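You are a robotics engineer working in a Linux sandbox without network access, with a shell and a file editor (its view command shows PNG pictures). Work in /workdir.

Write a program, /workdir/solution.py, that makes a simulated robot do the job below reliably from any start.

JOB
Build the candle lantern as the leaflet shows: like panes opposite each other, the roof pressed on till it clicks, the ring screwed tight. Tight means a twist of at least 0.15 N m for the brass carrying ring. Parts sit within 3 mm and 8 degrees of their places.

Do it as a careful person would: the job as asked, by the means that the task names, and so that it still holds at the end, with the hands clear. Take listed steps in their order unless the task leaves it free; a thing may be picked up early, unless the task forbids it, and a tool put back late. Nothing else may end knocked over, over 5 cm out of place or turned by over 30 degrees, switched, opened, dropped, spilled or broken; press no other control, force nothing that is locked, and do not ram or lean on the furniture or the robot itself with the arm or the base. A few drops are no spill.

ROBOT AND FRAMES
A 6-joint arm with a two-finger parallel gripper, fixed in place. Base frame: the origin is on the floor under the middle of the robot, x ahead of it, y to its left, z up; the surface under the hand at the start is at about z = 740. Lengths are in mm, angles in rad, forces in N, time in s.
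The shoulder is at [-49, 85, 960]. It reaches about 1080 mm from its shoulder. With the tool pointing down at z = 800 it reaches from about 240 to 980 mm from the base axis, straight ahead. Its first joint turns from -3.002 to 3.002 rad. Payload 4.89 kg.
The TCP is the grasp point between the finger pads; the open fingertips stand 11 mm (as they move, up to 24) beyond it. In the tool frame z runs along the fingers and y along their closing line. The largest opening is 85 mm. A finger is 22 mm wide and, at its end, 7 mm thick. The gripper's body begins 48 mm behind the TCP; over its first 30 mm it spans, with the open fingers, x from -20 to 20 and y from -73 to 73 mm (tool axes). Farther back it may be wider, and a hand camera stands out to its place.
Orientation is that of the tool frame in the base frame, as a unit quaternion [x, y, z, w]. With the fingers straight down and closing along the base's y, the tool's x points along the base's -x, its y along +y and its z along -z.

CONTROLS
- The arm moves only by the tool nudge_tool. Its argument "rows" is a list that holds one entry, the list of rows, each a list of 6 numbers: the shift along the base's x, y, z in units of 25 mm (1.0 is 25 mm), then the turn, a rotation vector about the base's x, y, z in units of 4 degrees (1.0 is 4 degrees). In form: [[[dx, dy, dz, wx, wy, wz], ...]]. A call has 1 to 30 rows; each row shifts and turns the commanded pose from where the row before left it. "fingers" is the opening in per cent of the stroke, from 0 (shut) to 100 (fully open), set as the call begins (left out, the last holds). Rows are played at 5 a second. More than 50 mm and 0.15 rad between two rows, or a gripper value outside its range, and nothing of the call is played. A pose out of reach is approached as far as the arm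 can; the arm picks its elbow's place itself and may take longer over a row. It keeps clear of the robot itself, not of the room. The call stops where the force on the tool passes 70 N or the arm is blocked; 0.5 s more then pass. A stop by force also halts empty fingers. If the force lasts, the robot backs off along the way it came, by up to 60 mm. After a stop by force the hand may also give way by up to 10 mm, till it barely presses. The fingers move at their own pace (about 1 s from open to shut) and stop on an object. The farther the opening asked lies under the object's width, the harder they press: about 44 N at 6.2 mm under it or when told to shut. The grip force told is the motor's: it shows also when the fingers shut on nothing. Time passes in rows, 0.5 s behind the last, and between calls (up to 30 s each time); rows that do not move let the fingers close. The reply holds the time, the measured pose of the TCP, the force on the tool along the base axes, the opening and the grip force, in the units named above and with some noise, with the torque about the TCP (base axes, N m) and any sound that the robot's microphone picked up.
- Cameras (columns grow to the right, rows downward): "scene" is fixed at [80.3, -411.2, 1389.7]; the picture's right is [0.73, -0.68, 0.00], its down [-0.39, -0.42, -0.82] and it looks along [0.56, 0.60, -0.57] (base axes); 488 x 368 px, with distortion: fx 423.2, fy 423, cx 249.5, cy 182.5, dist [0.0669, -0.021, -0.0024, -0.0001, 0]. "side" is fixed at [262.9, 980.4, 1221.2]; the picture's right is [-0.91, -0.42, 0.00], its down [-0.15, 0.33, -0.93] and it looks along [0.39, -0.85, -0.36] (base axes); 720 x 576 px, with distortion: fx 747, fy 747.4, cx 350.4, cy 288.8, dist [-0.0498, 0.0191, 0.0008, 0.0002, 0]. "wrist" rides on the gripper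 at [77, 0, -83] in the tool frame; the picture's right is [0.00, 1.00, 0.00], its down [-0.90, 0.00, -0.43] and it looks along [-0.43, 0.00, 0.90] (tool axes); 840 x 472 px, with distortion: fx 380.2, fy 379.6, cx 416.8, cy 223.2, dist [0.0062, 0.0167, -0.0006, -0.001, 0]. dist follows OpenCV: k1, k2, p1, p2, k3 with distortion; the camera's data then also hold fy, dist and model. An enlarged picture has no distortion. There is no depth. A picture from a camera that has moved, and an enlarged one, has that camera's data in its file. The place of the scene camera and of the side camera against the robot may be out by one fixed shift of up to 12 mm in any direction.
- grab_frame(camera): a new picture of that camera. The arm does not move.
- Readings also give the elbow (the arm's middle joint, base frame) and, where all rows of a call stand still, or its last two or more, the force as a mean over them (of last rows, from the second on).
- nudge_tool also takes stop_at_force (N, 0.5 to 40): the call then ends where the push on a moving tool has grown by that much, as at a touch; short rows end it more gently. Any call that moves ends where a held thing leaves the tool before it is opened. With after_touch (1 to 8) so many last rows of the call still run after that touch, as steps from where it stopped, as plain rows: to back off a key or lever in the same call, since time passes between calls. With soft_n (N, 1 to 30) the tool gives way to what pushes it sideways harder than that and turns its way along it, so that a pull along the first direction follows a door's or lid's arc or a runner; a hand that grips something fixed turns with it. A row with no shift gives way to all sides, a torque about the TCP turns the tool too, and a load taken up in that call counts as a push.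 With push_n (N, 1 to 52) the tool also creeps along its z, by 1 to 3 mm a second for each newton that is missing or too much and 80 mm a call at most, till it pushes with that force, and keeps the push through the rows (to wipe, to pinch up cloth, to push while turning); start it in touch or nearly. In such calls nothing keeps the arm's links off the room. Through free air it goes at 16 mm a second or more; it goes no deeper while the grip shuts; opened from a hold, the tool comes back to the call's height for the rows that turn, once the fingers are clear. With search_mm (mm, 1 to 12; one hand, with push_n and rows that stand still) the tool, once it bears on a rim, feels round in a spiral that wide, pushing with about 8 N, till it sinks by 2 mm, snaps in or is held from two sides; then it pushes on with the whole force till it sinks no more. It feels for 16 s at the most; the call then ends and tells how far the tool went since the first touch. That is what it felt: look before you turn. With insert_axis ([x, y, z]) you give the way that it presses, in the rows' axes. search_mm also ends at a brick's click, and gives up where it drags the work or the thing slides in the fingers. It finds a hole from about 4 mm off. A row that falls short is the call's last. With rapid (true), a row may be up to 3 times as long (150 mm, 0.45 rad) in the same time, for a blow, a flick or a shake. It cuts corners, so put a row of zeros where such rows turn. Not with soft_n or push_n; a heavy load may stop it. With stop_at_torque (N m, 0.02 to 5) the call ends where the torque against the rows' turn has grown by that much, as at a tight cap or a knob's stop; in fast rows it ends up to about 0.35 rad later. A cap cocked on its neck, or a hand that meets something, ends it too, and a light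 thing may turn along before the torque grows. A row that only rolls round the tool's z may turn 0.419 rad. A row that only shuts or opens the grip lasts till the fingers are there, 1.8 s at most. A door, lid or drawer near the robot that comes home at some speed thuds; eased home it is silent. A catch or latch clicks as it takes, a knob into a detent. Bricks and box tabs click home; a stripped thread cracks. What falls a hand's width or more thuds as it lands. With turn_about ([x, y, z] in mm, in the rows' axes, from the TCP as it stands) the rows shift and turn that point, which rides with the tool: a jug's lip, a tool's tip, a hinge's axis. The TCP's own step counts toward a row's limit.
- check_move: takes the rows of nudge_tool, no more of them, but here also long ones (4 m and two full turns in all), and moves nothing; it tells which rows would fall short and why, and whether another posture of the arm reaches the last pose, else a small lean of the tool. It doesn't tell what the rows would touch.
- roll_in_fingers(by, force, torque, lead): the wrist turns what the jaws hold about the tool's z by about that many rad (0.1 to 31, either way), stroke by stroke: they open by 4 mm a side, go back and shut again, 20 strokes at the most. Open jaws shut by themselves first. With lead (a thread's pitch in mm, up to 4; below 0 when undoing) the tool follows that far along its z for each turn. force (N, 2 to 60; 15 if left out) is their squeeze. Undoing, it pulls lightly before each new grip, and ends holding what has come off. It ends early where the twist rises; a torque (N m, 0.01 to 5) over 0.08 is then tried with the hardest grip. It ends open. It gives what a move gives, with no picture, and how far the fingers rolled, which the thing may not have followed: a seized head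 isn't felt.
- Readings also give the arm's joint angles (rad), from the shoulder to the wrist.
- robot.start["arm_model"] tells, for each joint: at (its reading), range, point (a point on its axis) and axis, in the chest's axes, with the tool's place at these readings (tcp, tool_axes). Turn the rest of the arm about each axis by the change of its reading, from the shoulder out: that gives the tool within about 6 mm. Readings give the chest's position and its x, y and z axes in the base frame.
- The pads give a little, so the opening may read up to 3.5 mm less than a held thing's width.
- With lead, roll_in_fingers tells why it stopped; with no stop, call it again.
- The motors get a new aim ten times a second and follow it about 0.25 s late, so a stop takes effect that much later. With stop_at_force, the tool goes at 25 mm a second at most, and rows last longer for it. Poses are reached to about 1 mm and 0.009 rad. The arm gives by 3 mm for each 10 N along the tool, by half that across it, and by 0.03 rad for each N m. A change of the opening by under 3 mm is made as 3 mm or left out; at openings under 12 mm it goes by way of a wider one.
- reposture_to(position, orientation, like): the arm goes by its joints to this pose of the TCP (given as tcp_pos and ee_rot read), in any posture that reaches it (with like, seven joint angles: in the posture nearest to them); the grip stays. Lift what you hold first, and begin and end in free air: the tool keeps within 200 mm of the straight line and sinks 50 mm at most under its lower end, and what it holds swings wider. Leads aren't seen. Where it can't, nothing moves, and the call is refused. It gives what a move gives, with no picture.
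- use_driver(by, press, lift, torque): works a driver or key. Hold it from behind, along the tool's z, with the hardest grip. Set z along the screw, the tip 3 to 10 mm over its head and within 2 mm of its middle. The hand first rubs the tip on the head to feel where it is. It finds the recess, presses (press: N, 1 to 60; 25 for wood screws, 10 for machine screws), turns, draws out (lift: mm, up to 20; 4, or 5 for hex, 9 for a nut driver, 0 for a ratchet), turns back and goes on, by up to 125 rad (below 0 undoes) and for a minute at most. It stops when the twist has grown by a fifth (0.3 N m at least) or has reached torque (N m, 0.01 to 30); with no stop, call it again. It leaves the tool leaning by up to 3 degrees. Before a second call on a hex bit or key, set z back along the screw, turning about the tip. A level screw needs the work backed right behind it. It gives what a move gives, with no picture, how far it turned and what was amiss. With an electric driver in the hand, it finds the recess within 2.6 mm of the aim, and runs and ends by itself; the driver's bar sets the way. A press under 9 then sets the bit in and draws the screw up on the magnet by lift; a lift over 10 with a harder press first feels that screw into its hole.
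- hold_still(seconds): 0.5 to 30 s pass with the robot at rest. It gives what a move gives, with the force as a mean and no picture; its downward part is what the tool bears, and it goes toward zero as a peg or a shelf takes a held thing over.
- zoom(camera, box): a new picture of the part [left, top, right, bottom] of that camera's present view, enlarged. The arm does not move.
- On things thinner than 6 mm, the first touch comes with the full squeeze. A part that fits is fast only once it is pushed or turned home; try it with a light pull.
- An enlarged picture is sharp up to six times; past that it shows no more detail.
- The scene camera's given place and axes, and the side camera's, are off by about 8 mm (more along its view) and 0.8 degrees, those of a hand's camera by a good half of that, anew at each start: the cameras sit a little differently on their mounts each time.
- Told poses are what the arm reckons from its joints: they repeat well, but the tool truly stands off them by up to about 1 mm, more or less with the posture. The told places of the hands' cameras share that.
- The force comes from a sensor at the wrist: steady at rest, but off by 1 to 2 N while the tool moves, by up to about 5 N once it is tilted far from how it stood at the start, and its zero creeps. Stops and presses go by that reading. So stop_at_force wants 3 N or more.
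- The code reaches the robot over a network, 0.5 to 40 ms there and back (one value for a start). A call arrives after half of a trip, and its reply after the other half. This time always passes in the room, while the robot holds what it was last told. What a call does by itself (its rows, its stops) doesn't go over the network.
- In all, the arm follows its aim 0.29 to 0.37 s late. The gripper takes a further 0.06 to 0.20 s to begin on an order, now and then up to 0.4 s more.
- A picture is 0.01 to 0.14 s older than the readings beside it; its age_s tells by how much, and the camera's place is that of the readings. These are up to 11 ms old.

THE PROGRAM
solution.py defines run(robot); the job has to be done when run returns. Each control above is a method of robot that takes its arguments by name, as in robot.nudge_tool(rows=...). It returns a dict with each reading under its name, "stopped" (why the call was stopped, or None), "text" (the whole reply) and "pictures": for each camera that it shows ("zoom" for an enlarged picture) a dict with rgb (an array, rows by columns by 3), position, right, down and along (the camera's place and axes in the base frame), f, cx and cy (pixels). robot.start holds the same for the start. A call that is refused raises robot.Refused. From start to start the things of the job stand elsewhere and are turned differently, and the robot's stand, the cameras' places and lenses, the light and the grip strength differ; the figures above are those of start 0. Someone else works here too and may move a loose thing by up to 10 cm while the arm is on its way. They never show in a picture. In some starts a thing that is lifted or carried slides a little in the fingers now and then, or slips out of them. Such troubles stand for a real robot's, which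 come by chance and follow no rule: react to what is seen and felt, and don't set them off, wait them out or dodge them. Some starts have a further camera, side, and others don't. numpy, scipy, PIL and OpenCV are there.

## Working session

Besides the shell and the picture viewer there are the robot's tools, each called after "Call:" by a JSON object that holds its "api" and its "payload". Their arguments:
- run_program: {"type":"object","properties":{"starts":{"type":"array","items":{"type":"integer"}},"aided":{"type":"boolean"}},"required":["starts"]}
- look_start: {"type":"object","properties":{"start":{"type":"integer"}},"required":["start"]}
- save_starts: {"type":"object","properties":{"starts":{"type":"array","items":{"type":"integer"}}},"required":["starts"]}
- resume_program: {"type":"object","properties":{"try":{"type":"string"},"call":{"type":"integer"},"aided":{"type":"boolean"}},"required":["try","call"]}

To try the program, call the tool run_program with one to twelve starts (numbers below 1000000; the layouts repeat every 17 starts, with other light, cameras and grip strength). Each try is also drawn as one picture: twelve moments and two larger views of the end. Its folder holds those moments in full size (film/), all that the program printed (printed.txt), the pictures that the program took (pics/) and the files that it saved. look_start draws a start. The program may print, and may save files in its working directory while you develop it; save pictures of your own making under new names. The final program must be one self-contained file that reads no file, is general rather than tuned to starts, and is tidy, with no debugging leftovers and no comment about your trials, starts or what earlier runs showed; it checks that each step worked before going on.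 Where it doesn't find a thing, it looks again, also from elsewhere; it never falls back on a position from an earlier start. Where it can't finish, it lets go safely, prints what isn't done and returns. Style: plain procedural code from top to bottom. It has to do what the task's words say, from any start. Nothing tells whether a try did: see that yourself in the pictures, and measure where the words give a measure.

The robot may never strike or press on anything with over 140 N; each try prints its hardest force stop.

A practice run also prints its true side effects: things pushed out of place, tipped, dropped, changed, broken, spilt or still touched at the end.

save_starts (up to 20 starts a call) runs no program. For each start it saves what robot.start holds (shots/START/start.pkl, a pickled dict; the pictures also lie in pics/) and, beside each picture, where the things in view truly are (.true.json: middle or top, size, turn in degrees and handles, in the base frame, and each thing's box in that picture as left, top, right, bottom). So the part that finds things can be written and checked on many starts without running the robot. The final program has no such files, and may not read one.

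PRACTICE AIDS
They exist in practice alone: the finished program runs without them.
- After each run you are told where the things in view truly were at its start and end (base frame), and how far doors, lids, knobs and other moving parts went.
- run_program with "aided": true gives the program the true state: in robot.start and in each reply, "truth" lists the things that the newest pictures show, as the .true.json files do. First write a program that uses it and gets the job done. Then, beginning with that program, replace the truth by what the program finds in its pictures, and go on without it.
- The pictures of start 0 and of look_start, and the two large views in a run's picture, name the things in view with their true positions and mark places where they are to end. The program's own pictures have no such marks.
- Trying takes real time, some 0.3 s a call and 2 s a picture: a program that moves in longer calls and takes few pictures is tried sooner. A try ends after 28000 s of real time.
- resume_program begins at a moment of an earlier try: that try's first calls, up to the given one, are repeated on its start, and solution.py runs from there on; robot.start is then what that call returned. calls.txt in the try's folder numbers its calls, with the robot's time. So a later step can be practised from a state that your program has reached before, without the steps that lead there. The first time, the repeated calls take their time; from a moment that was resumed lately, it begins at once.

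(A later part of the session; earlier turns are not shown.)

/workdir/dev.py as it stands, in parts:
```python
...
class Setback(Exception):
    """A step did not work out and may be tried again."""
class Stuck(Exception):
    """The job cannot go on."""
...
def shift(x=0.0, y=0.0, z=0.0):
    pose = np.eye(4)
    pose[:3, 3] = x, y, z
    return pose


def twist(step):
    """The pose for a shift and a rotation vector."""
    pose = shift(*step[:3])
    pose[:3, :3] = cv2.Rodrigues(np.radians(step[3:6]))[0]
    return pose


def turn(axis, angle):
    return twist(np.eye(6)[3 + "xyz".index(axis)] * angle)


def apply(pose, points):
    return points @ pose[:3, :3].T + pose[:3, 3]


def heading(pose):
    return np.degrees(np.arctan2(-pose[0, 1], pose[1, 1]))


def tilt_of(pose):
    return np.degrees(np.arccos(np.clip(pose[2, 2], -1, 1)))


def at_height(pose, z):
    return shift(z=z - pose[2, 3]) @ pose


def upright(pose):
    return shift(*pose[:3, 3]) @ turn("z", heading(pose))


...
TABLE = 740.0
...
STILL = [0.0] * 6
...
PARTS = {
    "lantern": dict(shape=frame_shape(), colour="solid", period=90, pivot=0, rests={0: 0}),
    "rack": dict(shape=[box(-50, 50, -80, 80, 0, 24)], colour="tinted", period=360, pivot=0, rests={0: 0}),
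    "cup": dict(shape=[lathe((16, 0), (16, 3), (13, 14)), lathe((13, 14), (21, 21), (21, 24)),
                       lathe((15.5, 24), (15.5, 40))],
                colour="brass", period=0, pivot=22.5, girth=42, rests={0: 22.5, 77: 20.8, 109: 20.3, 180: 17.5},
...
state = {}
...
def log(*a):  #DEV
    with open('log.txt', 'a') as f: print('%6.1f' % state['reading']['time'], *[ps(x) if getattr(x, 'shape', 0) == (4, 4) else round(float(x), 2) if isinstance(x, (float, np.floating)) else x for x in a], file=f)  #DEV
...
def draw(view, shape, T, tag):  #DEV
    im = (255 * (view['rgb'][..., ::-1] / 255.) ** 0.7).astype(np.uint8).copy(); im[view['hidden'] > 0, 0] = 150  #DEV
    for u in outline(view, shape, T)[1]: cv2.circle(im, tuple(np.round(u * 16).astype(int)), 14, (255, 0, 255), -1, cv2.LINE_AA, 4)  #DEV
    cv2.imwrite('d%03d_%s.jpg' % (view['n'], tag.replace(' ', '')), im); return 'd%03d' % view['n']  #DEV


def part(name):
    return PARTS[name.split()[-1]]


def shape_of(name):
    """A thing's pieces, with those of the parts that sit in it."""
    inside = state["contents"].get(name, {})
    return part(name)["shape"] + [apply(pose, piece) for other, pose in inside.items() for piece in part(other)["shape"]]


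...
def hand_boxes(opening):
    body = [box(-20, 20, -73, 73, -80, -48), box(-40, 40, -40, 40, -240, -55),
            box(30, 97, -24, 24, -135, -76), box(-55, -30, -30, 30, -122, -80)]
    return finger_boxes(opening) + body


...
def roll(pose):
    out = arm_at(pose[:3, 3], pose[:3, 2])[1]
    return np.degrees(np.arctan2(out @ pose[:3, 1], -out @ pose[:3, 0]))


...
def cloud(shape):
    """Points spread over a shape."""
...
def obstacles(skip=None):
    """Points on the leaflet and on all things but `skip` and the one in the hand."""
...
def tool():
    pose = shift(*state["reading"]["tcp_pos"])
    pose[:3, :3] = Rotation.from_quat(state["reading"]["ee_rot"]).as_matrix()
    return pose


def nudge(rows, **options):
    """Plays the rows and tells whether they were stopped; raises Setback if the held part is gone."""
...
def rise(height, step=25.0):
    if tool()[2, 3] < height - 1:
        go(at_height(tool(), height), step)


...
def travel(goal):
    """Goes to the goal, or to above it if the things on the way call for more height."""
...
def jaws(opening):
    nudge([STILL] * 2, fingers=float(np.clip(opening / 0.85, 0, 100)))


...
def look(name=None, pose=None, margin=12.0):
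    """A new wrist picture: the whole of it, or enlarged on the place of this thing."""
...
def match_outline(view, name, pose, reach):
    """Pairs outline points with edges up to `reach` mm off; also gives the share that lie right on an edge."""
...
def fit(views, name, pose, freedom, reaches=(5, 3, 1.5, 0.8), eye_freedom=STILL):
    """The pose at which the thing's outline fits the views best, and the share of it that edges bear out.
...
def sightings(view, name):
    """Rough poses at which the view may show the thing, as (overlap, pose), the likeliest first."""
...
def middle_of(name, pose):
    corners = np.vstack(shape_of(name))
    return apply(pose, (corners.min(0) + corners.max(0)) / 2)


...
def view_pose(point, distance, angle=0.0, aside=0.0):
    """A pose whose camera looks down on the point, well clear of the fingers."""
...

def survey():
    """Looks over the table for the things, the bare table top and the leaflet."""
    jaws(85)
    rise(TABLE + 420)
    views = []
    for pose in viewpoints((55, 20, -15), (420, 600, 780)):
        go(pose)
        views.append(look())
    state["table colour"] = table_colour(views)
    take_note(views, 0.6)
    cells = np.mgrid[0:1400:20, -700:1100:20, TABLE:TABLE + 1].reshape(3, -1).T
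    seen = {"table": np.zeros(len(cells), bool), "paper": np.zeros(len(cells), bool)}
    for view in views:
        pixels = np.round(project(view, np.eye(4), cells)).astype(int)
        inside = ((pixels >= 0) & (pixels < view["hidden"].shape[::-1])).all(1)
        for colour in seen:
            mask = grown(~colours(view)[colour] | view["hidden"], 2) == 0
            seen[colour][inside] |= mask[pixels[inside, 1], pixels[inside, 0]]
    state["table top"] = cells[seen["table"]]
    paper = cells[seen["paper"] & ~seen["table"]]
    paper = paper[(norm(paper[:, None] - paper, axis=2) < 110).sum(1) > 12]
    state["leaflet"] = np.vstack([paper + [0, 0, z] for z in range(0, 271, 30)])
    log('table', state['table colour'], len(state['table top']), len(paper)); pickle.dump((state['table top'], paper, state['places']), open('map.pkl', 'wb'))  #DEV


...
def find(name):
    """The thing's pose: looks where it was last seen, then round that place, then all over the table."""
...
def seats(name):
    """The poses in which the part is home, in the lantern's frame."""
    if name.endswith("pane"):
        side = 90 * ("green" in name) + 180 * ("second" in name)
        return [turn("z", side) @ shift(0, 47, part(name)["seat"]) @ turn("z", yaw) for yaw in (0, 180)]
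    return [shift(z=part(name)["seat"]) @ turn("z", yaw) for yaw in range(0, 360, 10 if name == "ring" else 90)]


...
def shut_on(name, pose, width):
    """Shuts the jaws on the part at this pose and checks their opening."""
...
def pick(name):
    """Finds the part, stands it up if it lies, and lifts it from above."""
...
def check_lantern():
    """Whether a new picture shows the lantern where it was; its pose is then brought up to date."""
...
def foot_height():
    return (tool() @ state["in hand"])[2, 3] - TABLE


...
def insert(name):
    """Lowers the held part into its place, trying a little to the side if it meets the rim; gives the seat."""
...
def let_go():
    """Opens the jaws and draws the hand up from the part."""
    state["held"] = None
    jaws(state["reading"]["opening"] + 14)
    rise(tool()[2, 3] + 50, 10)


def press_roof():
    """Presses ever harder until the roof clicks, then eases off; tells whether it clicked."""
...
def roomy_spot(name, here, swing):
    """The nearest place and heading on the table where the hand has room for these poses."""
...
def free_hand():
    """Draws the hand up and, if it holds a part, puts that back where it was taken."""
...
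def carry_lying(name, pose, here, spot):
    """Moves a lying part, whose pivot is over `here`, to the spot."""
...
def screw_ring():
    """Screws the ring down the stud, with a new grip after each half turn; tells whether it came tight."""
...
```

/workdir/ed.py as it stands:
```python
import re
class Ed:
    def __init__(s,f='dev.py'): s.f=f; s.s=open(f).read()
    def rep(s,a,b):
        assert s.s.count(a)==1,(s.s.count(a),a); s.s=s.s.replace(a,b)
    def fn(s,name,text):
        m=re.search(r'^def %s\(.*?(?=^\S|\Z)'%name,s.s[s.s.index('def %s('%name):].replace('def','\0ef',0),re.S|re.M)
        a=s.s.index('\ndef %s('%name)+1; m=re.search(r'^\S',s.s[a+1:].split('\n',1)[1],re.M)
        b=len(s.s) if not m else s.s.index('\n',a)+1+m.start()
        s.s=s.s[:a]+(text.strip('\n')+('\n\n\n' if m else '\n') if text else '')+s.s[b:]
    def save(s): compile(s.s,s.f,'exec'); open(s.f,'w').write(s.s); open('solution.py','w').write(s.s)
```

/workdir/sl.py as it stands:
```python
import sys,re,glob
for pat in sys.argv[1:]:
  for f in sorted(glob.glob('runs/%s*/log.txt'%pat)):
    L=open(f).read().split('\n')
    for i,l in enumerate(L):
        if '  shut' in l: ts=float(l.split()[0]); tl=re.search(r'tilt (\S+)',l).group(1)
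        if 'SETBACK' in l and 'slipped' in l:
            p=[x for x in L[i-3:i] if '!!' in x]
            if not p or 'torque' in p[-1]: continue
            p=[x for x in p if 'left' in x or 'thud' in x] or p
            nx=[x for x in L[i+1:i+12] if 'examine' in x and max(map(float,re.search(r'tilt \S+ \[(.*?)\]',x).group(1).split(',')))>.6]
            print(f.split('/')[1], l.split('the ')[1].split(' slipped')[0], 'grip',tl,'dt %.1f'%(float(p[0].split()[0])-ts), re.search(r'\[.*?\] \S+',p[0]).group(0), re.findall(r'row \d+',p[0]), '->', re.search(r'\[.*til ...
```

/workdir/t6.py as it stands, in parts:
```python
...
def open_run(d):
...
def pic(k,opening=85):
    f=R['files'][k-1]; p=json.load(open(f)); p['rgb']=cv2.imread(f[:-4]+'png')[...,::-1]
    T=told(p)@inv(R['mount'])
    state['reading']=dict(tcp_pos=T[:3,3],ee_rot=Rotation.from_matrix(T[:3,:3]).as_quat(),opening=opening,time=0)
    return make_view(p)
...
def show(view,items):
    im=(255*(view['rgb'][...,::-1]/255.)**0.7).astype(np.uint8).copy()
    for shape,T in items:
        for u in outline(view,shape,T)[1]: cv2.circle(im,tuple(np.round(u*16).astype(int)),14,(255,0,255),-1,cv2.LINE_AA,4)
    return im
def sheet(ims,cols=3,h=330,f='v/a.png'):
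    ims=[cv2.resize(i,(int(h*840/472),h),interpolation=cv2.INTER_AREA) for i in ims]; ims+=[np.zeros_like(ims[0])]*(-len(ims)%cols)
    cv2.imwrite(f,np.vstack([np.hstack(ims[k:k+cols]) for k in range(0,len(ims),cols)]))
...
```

```bash
cd /workdir && cat > e3.py <<'EOF'
from ed import Ed
e=Ed()
e.rep("import cv2\n","from collections import namedtuple\n\nimport cv2\n")
e.rep('''# shape: convex pieces. period: the turn after which it looks the same when upright (0 if round).
# pivot, girth: where along its axis it is gripped when it lies, and how wide it is there.
# rests: the tilts at which it can rest, each with the pivot's height.
''','''# A way to rest on the table: the tilt, the pivot's height, the width across it, and the spin about the own axis.
Rest = namedtuple("Rest", "tilt height girth spin", defaults=(0, 0, 0, 0))

# shape: convex pieces. period: the turn after which it looks the same when upright (0 if round).
# pivot: where along its axis it is gripped when it lies.
''')
e.s=e.s.replace("rests={0: 0}","rests=[Rest()]")
e.rep('''colour="brass", period=0, pivot=22.5, girth=42, rests={0: 22.5, 77: 20.8, 109: 20.3, 180: 17.5},''','''colour="brass", period=0, pivot=22.5,
                rests=[Rest(0, 22.5), Rest(77, 20.8, 42), Rest(109, 20.3, 42), Rest(180, 17.5, 42)],''')
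e.rep("girth=22, rests={0: 32, 90: 11, 180: 24}","rests=[Rest(0, 32), Rest(90, 11, 22), Rest(180, 24, 22)]")
e.rep("girth=54, rests={0: 5, 90: 27, 180: 8}","rests=[Rest(0, 5), Rest(90, 27, 54), Rest(180, 8, 54)]")
e.rep("pivot=28.6, girth=37.5, rests={0: 28.6, 99.4: 5.8},","pivot=28.6,\n                 rests=[Rest(0, 28.6), Rest(73.3, 18.4, 6.3, 90), Rest(99.4, 5.8, 37.5)],")
e.rep('''        for tilt, height in part(name)["rests"].items():
            rest = shift(z=height) @ turn("y", tilt) @ shift(z=-part(name)["pivot"])
''','''        for tilt, height, _, spin in part(name)["rests"]:
            rest = shift(z=height) @ turn("y", tilt) @ turn("z", spin) @ shift(z=-part(name)["pivot"])
''')
e.rep('''"""Plays the rows and tells whether they were stopped; raises Setback if the held part is gone."""''','''"""Plays the rows and tells whether they were stopped; raises Setback if the held part slips."""''')
e.rep('''    if state["held"] and (reading["opening"] < part(state["held"])["width"] / 3 or "left the tool" in reading["text"]):
        name, state["held"] = state["held"], None
        state["places"][name] = at_height(tool() @ state["in hand"], TABLE)
        raise Setback(f"the {name} slipped out of the fingers")
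''','''    if state["held"] and (reading["opening"] < state["gap"] / 2 or "left the tool" in reading["text"]):
        name, state["held"] = state["held"], None
        if name in state["on table"]:
            state["places"][name] = at_height(tool() @ state["in hand"], TABLE)
        jaws(0)
        state["gap"] = state["reading"]["opening"]
        state["held"] = name if state["gap"] > 1.2 else None
        raise Setback(f"the {name} slipped")
''')
e.rep('''    return pose, min(match_outline(view, name, pose, 1.2)[3] for view in views)
''','''    return pose, np.mean([match_outline(view, name, pose, 1.2)[3] for view in views])
''')
e.rep('''        if support > 0.5:
            state["places"]["lantern"]''','''        if support > 0.6 and all(match_outline(view, "lantern", pose, 1.2)[3] > 0.4 for view in views):
            state["places"]["lantern"]''')
e.fn('examine','''
def examine(name, guess):
    """Looks closely at the place where a thing may be; gives its pose, or None.

    Where the view from above fits it more than one way up, views from both sides decide.
    """
    distance = 230 + np.vstack(shape_of(name))[:, 2].max() * 0.6
    freedom = (8, 8, 10, 1, 1, 8) if state["eye error"] > 1 else (8, 8, 0, 0, 0, 8)
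    travel(view_pose(middle_of(name, guess), distance, aside=0.72 if state["held"] == "roof" else 0))
    views = [look(name, guess, 25)]
    starts = [pose for _, pose in sightings(views[0], name)[:6]] + [guess] * (len(part(name)["rests"]) == 1)
    fits = [fit(views, name, start, freedom, (5, 5, 3, 1.5, 0.8)) for start in starts]
    pose, support = max(fits, key=lambda entry: entry[1], default=(guess, 0))
    log('examine', name, pose, [round(float(f[1]), 2) for f in fits] or [0], draw(views[0], shape_of(name), pose, 'ex' + name))  #DEV
    if support < 0.6:
        return None
    rivals = [other for other, share in fits if share > support - 0.2]
    if any(other[:3, 2] @ pose[:3, 2] < 0.9 for other in rivals):
        for aside in (-0.7, 0.7):
            travel(view_pose(middle_of(name, pose), distance, aside=aside))
            views.append(look(name, pose))
        fits = [fit(views, name, other, freedom, (3, 1.5, 0.8)) for other in rivals]
        pose = max(fits, key=lambda entry: entry[1] + 0.08 * (tilt_of(entry[0]) < 20))[0]
        log('  sides', name, pose, [(round(tilt_of(f[0])), round(float(f[1]), 2)) for f in fits], draw(views[-1], shape_of(name), pose, 'si' + name))  #DEV
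    return pose
''')
e.rep('''    across = in_hand[:3, 1] * np.sign(in_hand[1, 1])
    squared = twist(np.r_[0, 0, 0, np.degrees(np.cross(across, [0, 1, 0]))]) @ in_hand
    state["held"], state["in hand"] = name, shift(y=-squared[1, 3]) @ squared
''','''    across = max(np.r_[in_hand[:3, :2].T, -in_hand[:3, :2].T], key=lambda axis: axis[1])
    squared = twist(np.r_[0, 0, 0, np.degrees(np.cross(across, [0, 1, 0]))]) @ in_hand
    state["held"], state["gap"] = name, state["reading"]["opening"]
    state["in hand"] = shift(y=-squared[1, 3]) @ squared
''')
e.rep('''        if touched and abs(foot_height() - bears) <= slack:
            keep = state['places']['lantern']; log('  bottom', name); check_lantern(); state['places']['lantern'] = keep  #DEV
''','''        if touched and abs(foot_height() - bears) <= slack and check_lantern():
''')
e.rep("if support < 0.55 or norm(pose","if support < 0.45 or norm(pose")
e.rep('''    if name in state["places"]:
        state["places"][name] = tool()''','''    if name in state["on table"]:
        state["places"][name] = tool()''')
e.rep('''def carry_lying(name, pose, here, spot):''','''def carry_lying(name, pose, girth, here, spot):''')
e.rep('''    girth, points = part(name)["girth"], obstacles(skip=name)
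''','''    points = obstacles(skip=name)
''')
e.rep("def roomy_spot(name, here, swing):","def roomy_spot(name, girth, here, swing):")
e.rep('hand_boxes(part(name)["girth"] + 18)','hand_boxes(girth + 18)')
e.rep('''    girth, rests, tilt = part(name)["girth"], part(name)["rests"], tilt_of(pose)
    x, y, z = apply(pose, np.array([0, 0, part(name)["pivot"]]))
    here = shift(x, y, TABLE) @ turn("z", heading(pose))
    new_tilt = min(rest for rest in rests if rest > tilt - 112)
    low, high = z - TABLE, rests[new_tilt]
''','''    tilt, low, girth, spin = min(part(name)["rests"], key=lambda rest: abs(rest.tilt - tilt_of(pose)))
    new_tilt, high, _, _ = min(rest for rest in part(name)["rests"] if rest.tilt > tilt - 112)
    here = at_height(upright(pose @ shift(z=part(name)["pivot"]) @ turn("z", -spin)), TABLE)
''')
e.rep("roomy_spot(name, here, swing)\n    log","roomy_spot(name, girth, here, swing)\n    log")
e.rep("        carry_lying(name, pose, here, spot)","        carry_lying(name, pose, girth, here, spot)")
e.rep('''    end, unloaded = roll(tool()) + 180, state["unloaded twist"]
''','''    end = roll(tool()) + 180
''')
e.rep('''state["reading"]["moment"][2] - unloaded''','''abs(state["reading"]["moment"][2])''')
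e.rep('''    state["unloaded twist"] = state["reading"]["moment"][2]
''','')
e.rep("        if felt > 0.12:\n","        if felt > 0.1:\n")
e.rep('''    fast = press_roof() if name == "roof" else screw_ring() if name == "ring" else True
    if name == "ring":
        seat = at_height(upright(inv(state["places"]["lantern"]) @ tool() @ state["in hand"]), part(name)["seat"])
    let_go()
    if not fast:
        raise Stuck(f"the {name} does not come fast")
''','''    try:
        if name == "roof" and not press_roof():
            raise Stuck("the roof does not click")
        if name == "ring" and not screw_ring():
            raise Stuck("the ring does not come tight")
        if name == "ring":
            seat = at_height(upright(inv(state["places"]["lantern"]) @ tool() @ state["in hand"]), seat[2, 3])
    finally:
        let_go()
''')
e.rep('''    jaws(state["reading"]["opening"] + 14)
    rise(tool()[2, 3] + 50, 10)''','''    jaws(max(state["gap"], state["reading"]["opening"]) + 14)
    rise(tool()[2, 3] + 50, 10)''') if 0 else None
e.rep('''                free_hand()
            pick(name)''','''                free_hand()
                find("lantern")
            pick(name)''')
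e.save()
EOF
python3 e3.py; cat > t9.py <<'EOF'
from t6 import *
open_run('runs/016_start12'); ims=[]
for k in (109,115,121):
    v=pic(k,0); S=sightings(v,'ring'); F=[fit([v],'ring',p,(8,8,0,0,0,8),(5,5,3,1.5,.8)) for _,p in S[:6]]
    print([(round(s[0],2),round(tilt_of(s[1])),round(float(f[1]),2)) for s,f in zip(S,F)]); p=max(F,key=lambda f:f[1])[0]
    ims.append(show(v,[(shape_of('ring'),p)]))
    print([(a,round(float(fit([v],'ring',p@turn('z',a),(8,8,0,0,0,8))[1]),2)) for a in range(-20,21,5)])
sheet(ims)
EOF
rm -f v/a.png; python3 t9.py; grep -E "candle" runs/016_start12/log.txt | cut -c1-150
```

```text
[(np.float64(0.91), 73, 0.97), (np.float64(0.56), 0, 0.42), (np.float64(0.51), 73, 0.26)]
[(-20, 0.49), (-15, 0.51), (-10, 0.46), (-5, 0.66), (0, 0.97), (5, 0.74), (10, 0.72), (15, 0.91), (20, 0.72)]
[(np.float64(0.91), 73, 0.96), (np.float64(0.56), 0, 0.42), (np.float64(0.52), 73, 0.29)]
[(-20, 0.48), (-15, 0.52), (-10, 0.54), (-5, 0.64), (0, 0.96), (5, 0.75), (10, 0.73), (15, 0.83), (20, 0.72)]
[(np.float64(0.91), 73, 0.97), (np.float64(0.56), 0, 0.39), (np.float64(0.52), 73, 0.3)]
[(-20, 0.47), (-15, 0.5), (-10, 0.47), (-5, 0.66), (0, 0.96), (5, 0.62), (10, 0.72), (15, 0.82), (20, 0.73)]
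  26.1 noted candle [685.6 269.  740. ] yaw -0.0 tilt 0.0
 116.8 examine candle [680.8 270.2 796. ] yaw -2.0 tilt 180.0 [0.99, 0.99, 0.09, 0.1, 0.99] d026
 122.9   there candle [ 1.1 -0.   0.1] 0.8 d028
 134.4   there candle [1.4 0.4 0.1] 0.51 d029
 164.2 examine candle [760.4 198.8 740. ] yaw -0.1 tilt 0.0 [1.0, 1.0, 1.0] d030
 164.2 grip candle [760.4 198.8 796.2] yaw -0.1 tilt 180.0 51.32 0
 177.7   there candle [-0.2  0.2 -0. ] 0.81 d031
 183.9   there candle [ 0.2 -0.3  0. ] 0.7 d032
 191.6   hold candle [-0.4 -0.1  0.1] yaw -0.0 tilt 0.4 support 0.93 d033
 204.2   down candle (0, 0) True 0.29 [0.3, -0.1, -0.4]
 204.2   bottom candle
 207.8   there candle [-0.4 -0.7 -0. ] 0.76 d036
```

View /workdir/v/a.png

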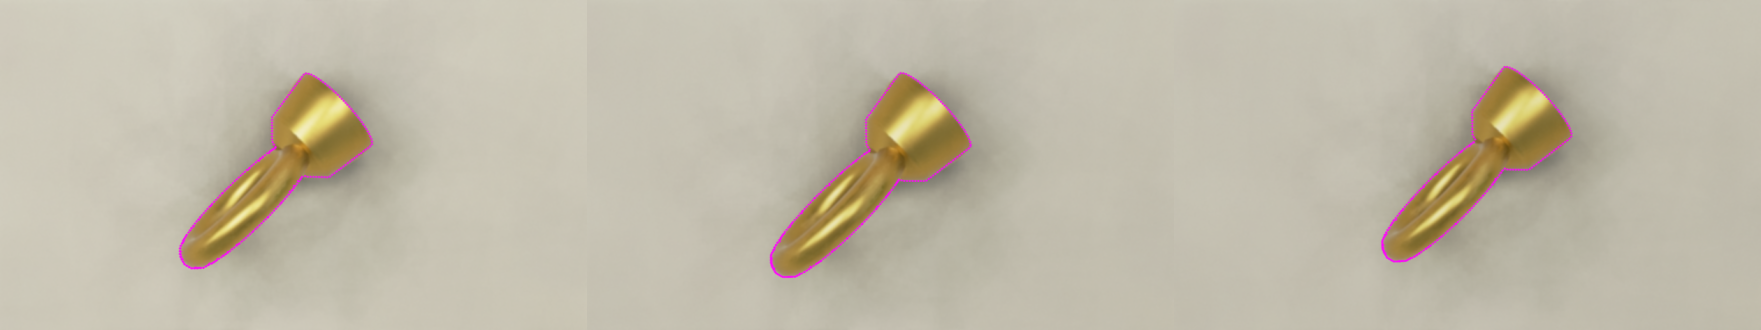

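```bash
cd /workdir && cat > mkt.py <<'EOF'
"""python3 mkt.py N [snippet.py]: solution.py = dev.py with the first N parts taken as fitted, plus a snippet"""
import sys
s=open('dev.py').read(); n=int(sys.argv[1])
s=s.replace('''    try:
        survey()''','''    for name in to_do[:%d]:
        state["contents"]["lantern"][name] = seats(name)[0]; state["on table"].discard(name)
    if %d >= 6: state["contents"]["rack"] = {}
    state["clouds"] = {name: cloud(shape_of(name)) for name in PARTS}
    to_do = TODO(to_do[%d:])
    try:
        survey()'''%(n,n,n))
s+='\nTODO = lambda l: l\n'
for f in sys.argv[2:]: s+=open(f).read()
open('solution.py','w').write(s)
EOF
python3 mkt.py 8; awk '$2>598 && $2<603' runs/016_start12/calls.txt
```

```text
413 598.5 s nudge_tool
414 600.3 s nudge_tool
415 602.0 s nudge_tool
416 602.0 s zoom
```

Call:
{"api": "resume_program", "payload": {"try": "016_start12", "call": 415}}

```text
start 12: the program ran to its end; ended at 1004 s after 198 calls; force stops 0; side effects: none; picture: runs/017_start12/film.png
truly, at the start (base frame, mm): cast lantern frame middle [493.0, 405.0, 801.0], turned 153.0 degrees; brass candle cup middle [680.0, 191.0, 760.0], turned -56.0 degrees; beeswax candle middle [681.0, 270.0, 768.0], turned -179.0 degrees; amber glass pane middle [691.0, 385.0, 800.0], turned -5.0 degrees; green glass pane middle [699.0, 465.0, 800.0], turned -5.0 degrees; amber glass pane middle [695.0, 425.0, 800.0], turned -5.0 degrees; green glass pane middle [702.0, 505.0, 800.0], turned -5.0 degrees; chimney cowl middle [534.0, -172.0, 747.0], turned 126.0 degrees; copper lantern roof middle [617.0, 42.0, 780.0], turned -156.0 degrees; brass carrying ring middle [597.0, 179.0, 747.0], turned 121.0 degrees; slotted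 pane rack middle [697.0, 445.0, 752.0], turned -5.0 degrees
truly, at the end (base frame, mm): cast lantern frame middle [493.0, 406.0, 801.0], turned 153.0 degrees; brass candle cup middle [493.0, 406.0, 774.0], turned -23.0 degrees; beeswax candle middle [494.0, 406.0, 806.0], turned 164.0 degrees; amber glass pane middle [535.0, 385.0, 806.0], turned 63.0 degrees; green glass pane middle [515.0, 448.0, 806.0], turned -27.0 degrees; amber glass pane middle [451.0, 427.0, 806.0], turned 63.0 degrees; green glass pane middle [472.0, 364.0, 806.0], turned -27.0 degrees; chimney cowl middle [493.0, 406.0, 919.0], turned -140.0 degrees; copper lantern roof middle [493.0, 406.0, 894.0], turned -117.0 degrees; brass carrying ring middle [493.0, 406.0, 949.0], turned -148.0 degrees; slotted pane rack middle [697.0, 445.0, 752.0], turned -5.0 degrees
The lantern is built.
```

```bash
cd /workdir && grep -v -E "settle|noted" runs/017_start12/log.txt | cut -c1-150 | awk 'NR<24 || /turn|tight|there/' | tail -42
```

```text
 630.5 table [199.3 194.6 174.3] 2768 591
 638.4 examine lantern [497.8 407.3 743.7] yaw 63.7 tilt 0.5 [1.0, 1.0] d010
 658.4 calibrated [493.1 405.7 740. ] yaw 63.4 tilt 0.0 0.94 [-0.4 -1.   2.5] [7.5 1.1 3. ] ['d011', 'd012', 'd013']
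 663.7 examine ring [662.1  72.6 750.2] yaw 35.3 tilt 73.3 [0.96, 0.45, 0.29] d017
 663.7 spot [677.9  50.2 740. ] yaw -54.7 tilt 0.0 [677.9  50.2 740. ] yaw -54.7 tilt 0.0
 675.0   there ring [0.1 0.3 0.2] 1.0 d019
 682.6   there ring [-0.1 -0.2  0. ] 0.97 d020
 684.1   shut 6.4 [17.3  0.2 39.1] yaw -89.9 tilt 143.4 [-1.3, -0.6, -2.3]
 705.1   set down [677.5  49.9 740.2] yaw 35.5 tilt 0.2 0.1
 714.8 examine ring [678.   49.3 740. ] yaw 35.7 tilt 0.0 [0.84, 0.31, 0.22] d021
 714.8 grip ring [678.   49.3 781. ] yaw 35.7 tilt 180.0 134.95 0
 720.7   there ring [-0.  -0.3  0.3] 0.98 d022
 729.3   there ring [-0.1  0.1  0.6] 0.96 d023
 731.0   shut 37.2 [-0.4  0.4 42.2] yaw 0.2 tilt 179.9 [-0.6, -0.8, -0.9]
 738.1   hold ring [ 0.3  0.1 -0.2] yaw -0.2 tilt 0.8 support 0.97 d024
 740.4   lantern [ 0.2  0.3 -0.1] yaw 0.0 tilt 0.0 0.8 d025
 750.1   down ring (0, 0) True -0.74 [-0.9, -0.6, -0.6]
 750.1   lantern [ 0.1 -0.1 -0.1] yaw -0.0 tilt 0.0 0.78 d026
 756.8   turn -0.45 0.05 [492.8 406.1 972.4] yaw -56.5 tilt 179.2 [1.2, -1.9, 1.9] 37.2
 770.2   shut 37.2 [ 0.1 -0.3 41.2] yaw -0.1 tilt 179.7 [-0.7, -0.4, -0.1]
 777.1   turn 0.68 0.04 [493.4 404.8 970.6] yaw -56.5 tilt 179.9 [1.1, -3.0, 3.5] 37.2
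 794.6   shut 37.2 [ 0.4 -0.  40.4] yaw -0.0 tilt 179.9 [-1.9, -1.6, -0.7]
 801.2   turn -0.1 0.04 [493.4 404.7 969.5] yaw -57.0 tilt 179.8 [0.9, -3.4, -1.2] 37.2
 821.0   turn 0.05 0.02 [493.6 404.8 969.6] yaw -56.8 tilt 179.8 [1.5, -2.7, -0.9] 37.2
 843.0   turn -0.24 0.04 [492.7 405.6 969.1] yaw -56.8 tilt 179.7 [1.4, -2.7, -1.3] 37.2
 864.7   turn 0.17 0.03 [493.5 405.4 968.5] yaw -56.5 tilt 179.7 [-0.8, -5.3, -1.6] 37.2
 885.3   turn 0.13 0.04 [492.9 405.7 968.8] yaw -56.5 tilt 179.8 [-1.0, -5.6, -1.5] 37.2
 906.6   turn 0.07 0.02 [493.5 405.1 968. ] yaw -57.0 tilt 179.7 [0.8, -3.2, -1.4] 37.2
 930.9   turn -0.07 0.03 [493.4 405.  967.7] yaw -57.2 tilt 180.0 [-1.3, -6.2, -1.0] 37.2
 950.9   turn -0.37 0.02 [493.2 405.6 966.7] yaw -56.8 tilt 179.9 [-0.7, -5.0, -0.8] 37.5
 973.0   turn 0.34 0.02 [493.3 405.3 966.6] yaw -56.2 tilt 179.9 [-1.5, -5.4, -0.8] 37.5
 992.4   turn 7.55 0.15 [493.2 405.4 966.3] yaw -49.5 tilt 179.8 [-1.4, -1.1, -1.1] 37.5
 993.6   turn 5.68 0.19 [493.1 405.3 966.3] yaw -51.4 tilt 179.7 [-1.1, -0.6, -1.7] 37.5
 994.9   turn 2.61 0.28 [493.1 405.3 966.3] yaw -54.5 tilt 179.7 [-1.2, -1.5, -1.6] 37.5
 996.1   turn -0.11 0.33 [493.1 405.3 966.3] yaw -57.2 tilt 179.7 [-1.0, -0.6, -1.4] 37.5
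 996.1   tight at stroke 11
 999.3   there ring [ 0.7 -0.2  0.1] 0.87 d027
```

```bash
cd /workdir && cat > e4.py <<'EOF'
from ed import Ed
e=Ed()
e.rep('''    state["clicked"] |= "snap" in heard or "click" in heard
''','''    state["clicked"] = "snap" in heard or "click" in heard or state["clicked"] and "pop" not in heard
''')
e.fn('press_roof','''
def press_roof():
    """Presses ever harder until the roof clicks, then eases off."""
    for force in (15, 25, 35, 45, 52, 52):
        if not state["clicked"]:
            nudge([STILL] * 8, push_n=force)
            log('  press', force, foot_height(), state['reading']['ft_force'])  #DEV
    nudge([STILL] * 8, push_n=2)
    log('  eased', foot_height(), state['reading']['ft_force'])  #DEV
    if not state["clicked"]:
        raise Stuck("the roof does not click")
''')
e.rep('''with a new grip after each half turn; tells whether it came tight."""''','''with a new grip after each half turn, until it is tight."""''')
e.rep('''stroke)  #DEV
            return True''','''stroke)  #DEV
            return''')
e.rep('''        shut_on("ring", ring, part("ring")["width"])
    return False''','''        shut_on("ring", ring, part("ring")["width"])
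    raise Stuck("the ring does not come tight")''')
e.rep('''    state["clicked"] = False
    seat = insert(name)
    try:
        if name == "roof" and not press_roof():
            raise Stuck("the roof does not click")
        if name == "ring" and not screw_ring():
            raise Stuck("the ring does not come tight")
        if name == "ring":
            seat = at_height(upright(inv(state["places"]["lantern"]) @ tool() @ state["in hand"]), seat[2, 3])
''','''    if name == "roof":
        state["clicked"] = False
    seat = insert(name)
    try:
        if name == "ring":
            screw_ring()
            seat = at_height(upright(inv(state["places"]["lantern"]) @ tool() @ state["in hand"]), seat[2, 3])
        if name in ("roof", "ring") and not state["clicked"]:
            press_roof()
''')
e.save()
EOF
python3 e4.py
```

```text
(no output)
```

Call:
{"api": "run_program", "payload": {"starts": [26,27,28,29,30,31,32,33,34,35]}}

```text
start 26: the program ran to its end; ended at 866 s after 478 calls; force stops 0; side effects: none; picture: runs/018_start26/film.png
truly, at the start (base frame, mm): cast lantern frame middle [599.0, 339.0, 801.0], turned 169.0 degrees; brass candle cup middle [531.0, 181.0, 760.0], turned 49.0 degrees; beeswax candle middle [817.0, 327.0, 768.0], turned -26.0 degrees; amber glass pane middle [629.0, 447.0, 800.0], turned -5.0 degrees; green glass pane middle [636.0, 526.0, 800.0], turned -5.0 degrees; amber glass pane middle [632.0, 487.0, 800.0], turned -5.0 degrees; green glass pane middle [639.0, 566.0, 800.0], turned -5.0 degrees; chimney cowl middle [759.0, -6.0, 747.0], turned -129.0 degrees; copper lantern roof middle [665.0, 140.0, 780.0], turned 161.0 degrees; brass carrying ring middle [771.0, 383.0,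 747.0], turned -10.0 degrees
truly, at the end (base frame, mm): cast lantern frame middle [599.0, 339.0, 801.0], turned 169.0 degrees; brass candle cup middle [599.0, 339.0, 774.0], turned 34.0 degrees; beeswax candle middle [599.0, 340.0, 806.0], turned -38.0 degrees; amber glass pane middle [553.0, 349.0, 806.0], turned 79.0 degrees; green glass pane middle [590.0, 293.0, 806.0], turned -11.0 degrees; amber glass pane middle [646.0, 329.0, 806.0], turned 79.0 degrees; green glass pane middle [609.0, 386.0, 806.0], turned -11.0 degrees; chimney cowl middle [599.0, 339.0, 919.0], turned -125.0 degrees; copper lantern roof middle [599.0, 339.0, 894.0], turned 169.0 degrees; brass carrying ring middle [599.0, 339.0, 949.0], turned 18.0 degrees; slotted pane rack middle [634.0, 507.0, 752.0], turned -5.0 degrees
The lantern is built.

start 27: the program ran to its end; ended at 879 s after 516 calls; force stops 0; side effects: none; picture: runs/018_start27/film.png
truly, at the start (base frame, mm): cast lantern frame middle [769.0, 306.0, 801.0], turned 134.0 degrees; brass candle cup middle [473.0, 383.0, 760.0], turned -144.0 degrees; beeswax candle middle [643.0, 239.0, 768.0], turned 71.0 degrees; amber glass pane middle [620.0, 480.0, 800.0], turned -13.0 degrees; green glass pane middle [639.0, 558.0, 800.0], turned -13.0 degrees; amber glass pane middle [629.0, 519.0, 800.0], turned -13.0 degrees; green glass pane middle [648.0, 597.0, 800.0], turned -13.0 degrees; chimney cowl middle [542.0, -18.0, 747.0], turned -131.0 degrees; copper lantern roof middle [790.0, 93.0, 780.0], turned 63.0 degrees; brass carrying ring middle [860.0, 476.0, 747.0], turned 107.0 degrees
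truly, at the end (base frame, mm): cast lantern frame middle [769.0, 306.0, 801.0], turned 134.0 degrees; brass candle cup middle [769.0, 307.0, 774.0], turned -132.0 degrees; beeswax candle middle [769.0, 307.0, 806.0], turned 98.0 degrees; amber glass pane middle [801.0, 273.0, 806.0], turned 44.0 degrees; green glass pane middle [802.0, 339.0, 806.0], turned -47.0 degrees; amber glass pane middle [736.0, 341.0, 806.0], turned 44.0 degrees; green glass pane middle [735.0, 274.0, 806.0], turned -47.0 degrees; chimney cowl middle [769.0, 306.0, 919.0], turned -73.0 degrees; copper lantern roof middle [769.0, 306.0, 894.0], turned 134.0 degrees; brass carrying ring middle [769.0, 306.0, 949.0], turned -171.0 degrees; lantern leaflet middle [1033.0, 263.0, 873.0], turned -84.0 degrees
Setback: the second amber pane slipped.
The lantern is built.

start 28: the program ran to its end; ended at 795 s after 457 calls; force stops 0; side effects: none; picture: runs/018_start28/film.png
truly, at the start (base frame, mm): cast lantern frame middle [583.0, 445.0, 801.0], turned -64.0 degrees; brass candle cup middle [872.0, 279.0, 760.0], turned -140.0 degrees; beeswax candle middle [726.0, 77.0, 768.0], turned -86.0 degrees; amber glass pane middle [779.0, 381.0, 800.0], turned -34.0 degrees; green glass pane middle [824.0, 448.0, 800.0], turned -34.0 degrees; amber glass pane middle [801.0, 414.0, 800.0], turned -34.0 degrees; green glass pane middle [846.0, 481.0, 800.0], turned -34.0 degrees; chimney cowl middle [620.0, -10.0, 747.0], turned -155.0 degrees; copper lantern roof middle [711.0, 214.0, 780.0], turned -157.0 degrees; brass carrying ring middle [562.0, 263.0, 747.0], turned -66.0 degrees
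truly, at the end (base frame, mm): cast lantern frame middle [583.0, 445.0, 801.0], turned -64.0 degrees; brass candle cup middle [583.0, 445.0, 774.0], turned -111.0 degrees; beeswax candle middle [583.0, 445.0, 806.0], turned -60.0 degrees; amber glass pane middle [603.0, 403.0, 806.0], turned 26.0 degrees; green glass pane middle [625.0, 466.0, 806.0], turned 116.0 degrees; amber glass pane middle [563.0, 487.0, 806.0], turned 26.0 degrees; green glass pane middle [541.0, 425.0, 806.0], turned 116.0 degrees; chimney cowl middle [583.0, 445.0, 919.0], turned -110.0 degrees; copper lantern roof middle [583.0, 445.0, 894.0], turned -153.0 degrees; brass carrying ring middle [583.0, 445.0, 949.0], turned 25.0 degrees
Setback: the ring slipped.
The lantern is built.

start 29: the program ran to its end; ended at 783 s after 461 calls; force stops 0; side effects: none; picture: runs/018_start29/film.png
truly, at the start (base frame, mm): cast lantern frame middle [493.0, 405.0, 801.0], turned 153.0 degrees; brass candle cup middle [680.0, 191.0, 760.0], turned -56.0 degrees; beeswax candle middle [681.0, 270.0, 768.0], turned -179.0 degrees; amber glass pane middle [691.0, 385.0, 800.0], turned -5.0 degrees; green glass pane middle [699.0, 465.0, 800.0], turned -5.0 degrees; amber glass pane middle [695.0, 425.0, 800.0], turned -5.0 degrees; green glass pane middle [702.0, 505.0, 800.0], turned -5.0 degrees; chimney cowl middle [534.0, -172.0, 747.0], turned 126.0 degrees; copper lantern roof middle [617.0, 42.0, 780.0], turned -156.0 degrees; brass carrying ring middle [597.0, 179.0, 747.0], turned 121.0 degrees
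truly, at the end (base frame, mm): cast lantern frame middle [493.0, 405.0, 801.0], turned 153.0 degrees; brass candle cup middle [493.0, 406.0, 774.0], turned 7.0 degrees; beeswax candle middle [493.0, 406.0, 806.0], turned -128.0 degrees; amber glass pane middle [452.0, 427.0, 806.0], turned 63.0 degrees; green glass pane middle [471.0, 364.0, 806.0], turned -27.0 degrees; amber glass pane middle [535.0, 384.0, 806.0], turned 63.0 degrees; green glass pane middle [514.0, 447.0, 806.0], turned -27.0 degrees; chimney cowl middle [493.0, 405.0, 919.0], turned -143.0 degrees; copper lantern roof middle [493.0, 405.0, 894.0], turned -117.0 degrees; brass carrying ring middle [493.0, 405.0, 949.0], turned -149.0 degrees; slotted pane rack middle [697.0, 445.0, 752.0], turned -5.0 degrees
The lantern is built.

start 30: the program ran to its end; ended at 938 s after 572 calls; force stops 0; side effects: none; picture: runs/018_start30/film.png
truly, at the start (base frame, mm): cast lantern frame middle [618.0, 107.0, 801.0], turned 88.0 degrees; brass candle cup middle [645.0, 340.0, 760.0], turned 155.0 degrees; beeswax candle middle [735.0, 243.0, 768.0], turned 58.0 degrees; amber glass pane middle [790.0, 370.0, 800.0], turned 16.0 degrees; green glass pane middle [767.0, 447.0, 800.0], turned 16.0 degrees; amber glass pane middle [779.0, 409.0, 800.0], turned 16.0 degrees; green glass pane middle [756.0, 485.0, 800.0], turned 16.0 degrees; chimney cowl middle [581.0, -41.0, 747.0], turned 93.0 degrees; copper lantern roof middle [800.0, -85.0, 780.0], turned -25.0 degrees; brass carrying ring middle [541.0, 340.0, 747.0], turned -64.0 degrees
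truly, at the end (base frame, mm): cast lantern frame middle [618.0, 107.0, 801.0], turned 88.0 degrees; brass candle cup middle [619.0, 107.0, 774.0], turned 133.0 degrees; beeswax candle middle [619.0, 106.0, 806.0], turned 45.0 degrees; amber glass pane middle [619.0, 154.0, 806.0], turned -2.0 degrees; green glass pane middle [572.0, 108.0, 806.0], turned -92.0 degrees; amber glass pane middle [617.0, 59.0, 806.0], turned -2.0 degrees; green glass pane middle [665.0, 106.0, 806.0], turned -92.0 degrees; chimney cowl middle [618.0, 106.0, 919.0], turned 123.0 degrees; copper lantern roof middle [618.0, 107.0, 894.0], turned -2.0 degrees; brass carrying ring middle [618.0, 107.0, 949.0], turned -17.0 degrees
Setback: the cup slipped.
Setback: the ring slipped.
The lantern is built.

start 31: the program ran to its end; ended at 852 s after 495 calls; force stops 0; side effects: none; picture: runs/018_start31/film.png
truly, at the start (base frame, mm): cast lantern frame middle [602.0, 279.0, 801.0], turned 162.0 degrees; brass candle cup middle [548.0, -101.0, 760.0], turned 65.0 degrees; beeswax candle middle [537.0, -13.0, 768.0], turned -116.0 degrees; amber glass pane middle [616.0, 403.0, 800.0], turned 4.0 degrees; green glass pane middle [611.0, 483.0, 800.0], turned 4.0 degrees; amber glass pane middle [614.0, 443.0, 800.0], turned 4.0 degrees; green glass pane middle [608.0, 523.0, 800.0], turned 4.0 degrees; chimney cowl middle [660.0, -109.0, 747.0], turned 92.0 degrees; copper lantern roof middle [732.0, 31.0, 780.0], turned -164.0 degrees; brass carrying ring middle [751.0, 244.0, 747.0], turned -110.0 degrees
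truly, at the end (base frame, mm): cast lantern frame middle [602.0, 279.0, 801.0], turned 162.0 degrees; brass candle cup middle [602.0, 279.0, 774.0], turned 78.0 degrees; beeswax candle middle [603.0, 279.0, 806.0], turned -119.0 degrees; amber glass pane middle [647.0, 265.0, 806.0], turned 72.0 degrees; green glass pane middle [618.0, 324.0, 806.0], turned -18.0 degrees; amber glass pane middle [557.0, 294.0, 806.0], turned 72.0 degrees; green glass pane middle [588.0, 234.0, 806.0], turned -18.0 degrees; chimney cowl middle [602.0, 279.0, 919.0], turned 103.0 degrees; copper lantern roof middle [602.0, 279.0, 894.0], turned 162.0 degrees; brass carrying ring middle [602.0, 279.0, 949.0], turned -169.0 degrees; slotted pane rack middle [612.0, 463.0, 752.0], turned 4.0 degrees
The lantern is built.

start 32: the program ran to its end; ended at 794 s after 474 calls; force stops 0; side effects: none; picture: runs/018_start32/film.png
truly, at the start (base frame, mm): cast lantern frame middle [484.0, 106.0, 801.0], turned 153.0 degrees; brass candle cup middle [724.0, 231.0, 760.0], turned 13.0 degrees; beeswax candle middle [814.0, -24.0, 768.0], turned -133.0 degrees; amber glass pane middle [782.0, 429.0, 800.0], turned 17.0 degrees; green glass pane middle [758.0, 505.0, 800.0], turned 17.0 degrees; amber glass pane middle [770.0, 467.0, 800.0], turned 17.0 degrees; green glass pane middle [746.0, 544.0, 800.0], turned 17.0 degrees; chimney cowl middle [675.0, -2.0, 747.0], turned -16.0 degrees; copper lantern roof middle [589.0, 344.0, 780.0], turned 92.0 degrees; brass carrying ring middle [515.0, 490.0, 747.0], turned 66.0 degrees
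truly, at the end (base frame, mm): cast lantern frame middle [484.0, 106.0, 801.0], turned 153.0 degrees; brass candle cup middle [484.0, 105.0, 774.0], turned -14.0 degrees; beeswax candle middle [484.0, 105.0, 806.0], turned -144.0 degrees; amber glass pane middle [442.0, 126.0, 806.0], turned 64.0 degrees; green glass pane middle [463.0, 64.0, 806.0], turned -27.0 degrees; amber glass pane middle [526.0, 84.0, 806.0], turned 63.0 degrees; green glass pane middle [505.0, 148.0, 806.0], turned -27.0 degrees; chimney cowl middle [484.0, 106.0, 919.0], turned -28.0 degrees; copper lantern roof middle [484.0, 106.0, 894.0], turned 64.0 degrees; brass carrying ring middle [484.0, 106.0, 949.0], turned 173.0 degrees
Setback: the second amber pane slipped.
The lantern is built.

start 33: the program ran to its end; ended at 1011 s after 606 calls; force stops 0; side effects: none; picture: runs/018_start33/film.png
truly, at the start (base frame, mm): cast lantern frame middle [697.0, 266.0, 801.0], turned -153.0 degrees; brass candle cup middle [627.0, -7.0, 760.0], turned -169.0 degrees; beeswax candle middle [431.0, 211.0, 768.0], turned 14.0 degrees; amber glass pane middle [654.0, 450.0, 800.0], turned -2.0 degrees; green glass pane middle [657.0, 530.0, 800.0], turned -2.0 degrees; amber glass pane middle [656.0, 490.0, 800.0], turned -2.0 degrees; green glass pane middle [658.0, 570.0, 800.0], turned -2.0 degrees; chimney cowl middle [550.0, 291.0, 747.0], turned -29.0 degrees; copper lantern roof middle [501.0, 60.0, 780.0], turned 87.0 degrees; brass carrying ring middle [379.0, 561.0, 747.0], turned -120.0 degrees
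truly, at the end (base frame, mm): cast lantern frame middle [697.0, 266.0, 801.0], turned -153.0 degrees; brass candle cup middle [697.0, 266.0, 774.0], turned -23.0 degrees; beeswax candle middle [697.0, 265.0, 806.0], turned 25.0 degrees; amber glass pane middle [718.0, 223.0, 806.0], turned 27.0 degrees; green glass pane middle [739.0, 287.0, 806.0], turned -63.0 degrees; amber glass pane middle [676.0, 307.0, 806.0], turned 27.0 degrees; green glass pane middle [655.0, 244.0, 806.0], turned -63.0 degrees; chimney cowl middle [697.0, 266.0, 919.0], turned 58.0 degrees; copper lantern roof middle [697.0, 266.0, 894.0], turned 117.0 degrees; brass carrying ring middle [697.0, 266.0, 949.0], turned 5.0 degrees; lantern leaflet middle [927.0, 265.0, 873.0], turned -84.0 degrees
Setback: the cup slipped.
Setback: the cup slipped.
Setback: the roof is no longer where it was.
The lantern is built.

start 34: the program ran to its end; ended at 875 s after 537 calls; force stops 0; side effects: none; picture: runs/018_start34/film.png
truly, at the start (base frame, mm): cast lantern frame middle [567.0, 228.0, 801.0], turned -142.0 degrees; brass candle cup middle [800.0, -142.0, 760.0], turned 91.0 degrees; beeswax candle middle [688.0, -37.0, 768.0], turned 25.0 degrees; amber glass pane middle [789.0, 403.0, 800.0], turned 37.0 degrees; green glass pane middle [740.0, 467.0, 800.0], turned 37.0 degrees; amber glass pane middle [765.0, 435.0, 800.0], turned 37.0 degrees; green glass pane middle [716.0, 499.0, 800.0], turned 37.0 degrees; chimney cowl middle [535.0, -133.0, 747.0], turned -63.0 degrees; copper lantern roof middle [783.0, 116.0, 780.0], turned 27.0 degrees; brass carrying ring middle [798.0, 300.0, 747.0], turned -21.0 degrees
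truly, at the end (base frame, mm): cast lantern frame middle [567.0, 228.0, 801.0], turned -142.0 degrees; brass candle cup middle [567.0, 228.0, 774.0], turned 157.0 degrees; beeswax candle middle [567.0, 227.0, 806.0], turned 76.0 degrees; amber glass pane middle [596.0, 191.0, 806.0], turned 38.0 degrees; green glass pane middle [604.0, 257.0, 806.0], turned -52.0 degrees; amber glass pane middle [538.0, 265.0, 806.0], turned 38.0 degrees; green glass pane middle [530.0, 199.0, 806.0], turned -52.0 degrees; chimney cowl middle [567.0, 227.0, 919.0], turned 4.0 degrees; copper lantern roof middle [567.0, 228.0, 894.0], turned 38.0 degrees; brass carrying ring middle [567.0, 228.0, 949.0], turned 7.0 degrees
Setback: the cup is no longer where it was.
The lantern is built.

start 35: the program ran to its end; ended at 843 s after 496 calls; force stops 0; side effects: none; picture: runs/018_start35/film.png
truly, at the start (base frame, mm): cast lantern frame middle [784.0, 224.0, 801.0], turned 113.0 degrees; brass candle cup middle [707.0, -33.0, 760.0], turned 124.0 degrees; beeswax candle middle [724.0, 338.0, 768.0], turned 153.0 degrees; amber glass pane middle [779.0, 424.0, 800.0], turned 8.0 degrees; green glass pane middle [768.0, 504.0, 800.0], turned 8.0 degrees; amber glass pane middle [774.0, 464.0, 800.0], turned 8.0 degrees; green glass pane middle [763.0, 543.0, 800.0], turned 8.0 degrees; chimney cowl middle [598.0, 54.0, 747.0], turned 178.0 degrees; copper lantern roof middle [540.0, 244.0, 780.0], turned 59.0 degrees; brass carrying ring middle [624.0, 433.0, 747.0], turned 60.0 degrees
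truly, at the end (base frame, mm): cast lantern frame middle [784.0, 224.0, 801.0], turned 112.0 degrees; brass candle cup middle [784.0, 224.0, 774.0], turned 161.0 degrees; beeswax candle middle [784.0, 224.0, 806.0], turned -130.0 degrees; amber glass pane middle [766.0, 268.0, 806.0], turned 22.0 degrees; green glass pane middle [740.0, 207.0, 806.0], turned -68.0 degrees; amber glass pane middle [802.0, 181.0, 806.0], turned 22.0 degrees; green glass pane middle [827.0, 242.0, 806.0], turned -68.0 degrees; chimney cowl middle [783.0, 224.0, 919.0], turned -145.0 degrees; copper lantern roof middle [784.0, 224.0, 894.0], turned 113.0 degrees; brass carrying ring middle [784.0, 224.0, 949.0], turned -180.0 degrees; lantern leaflet middle [1029.0, 251.0, 873.0], turned -79.0 degrees
The lantern is built.
```

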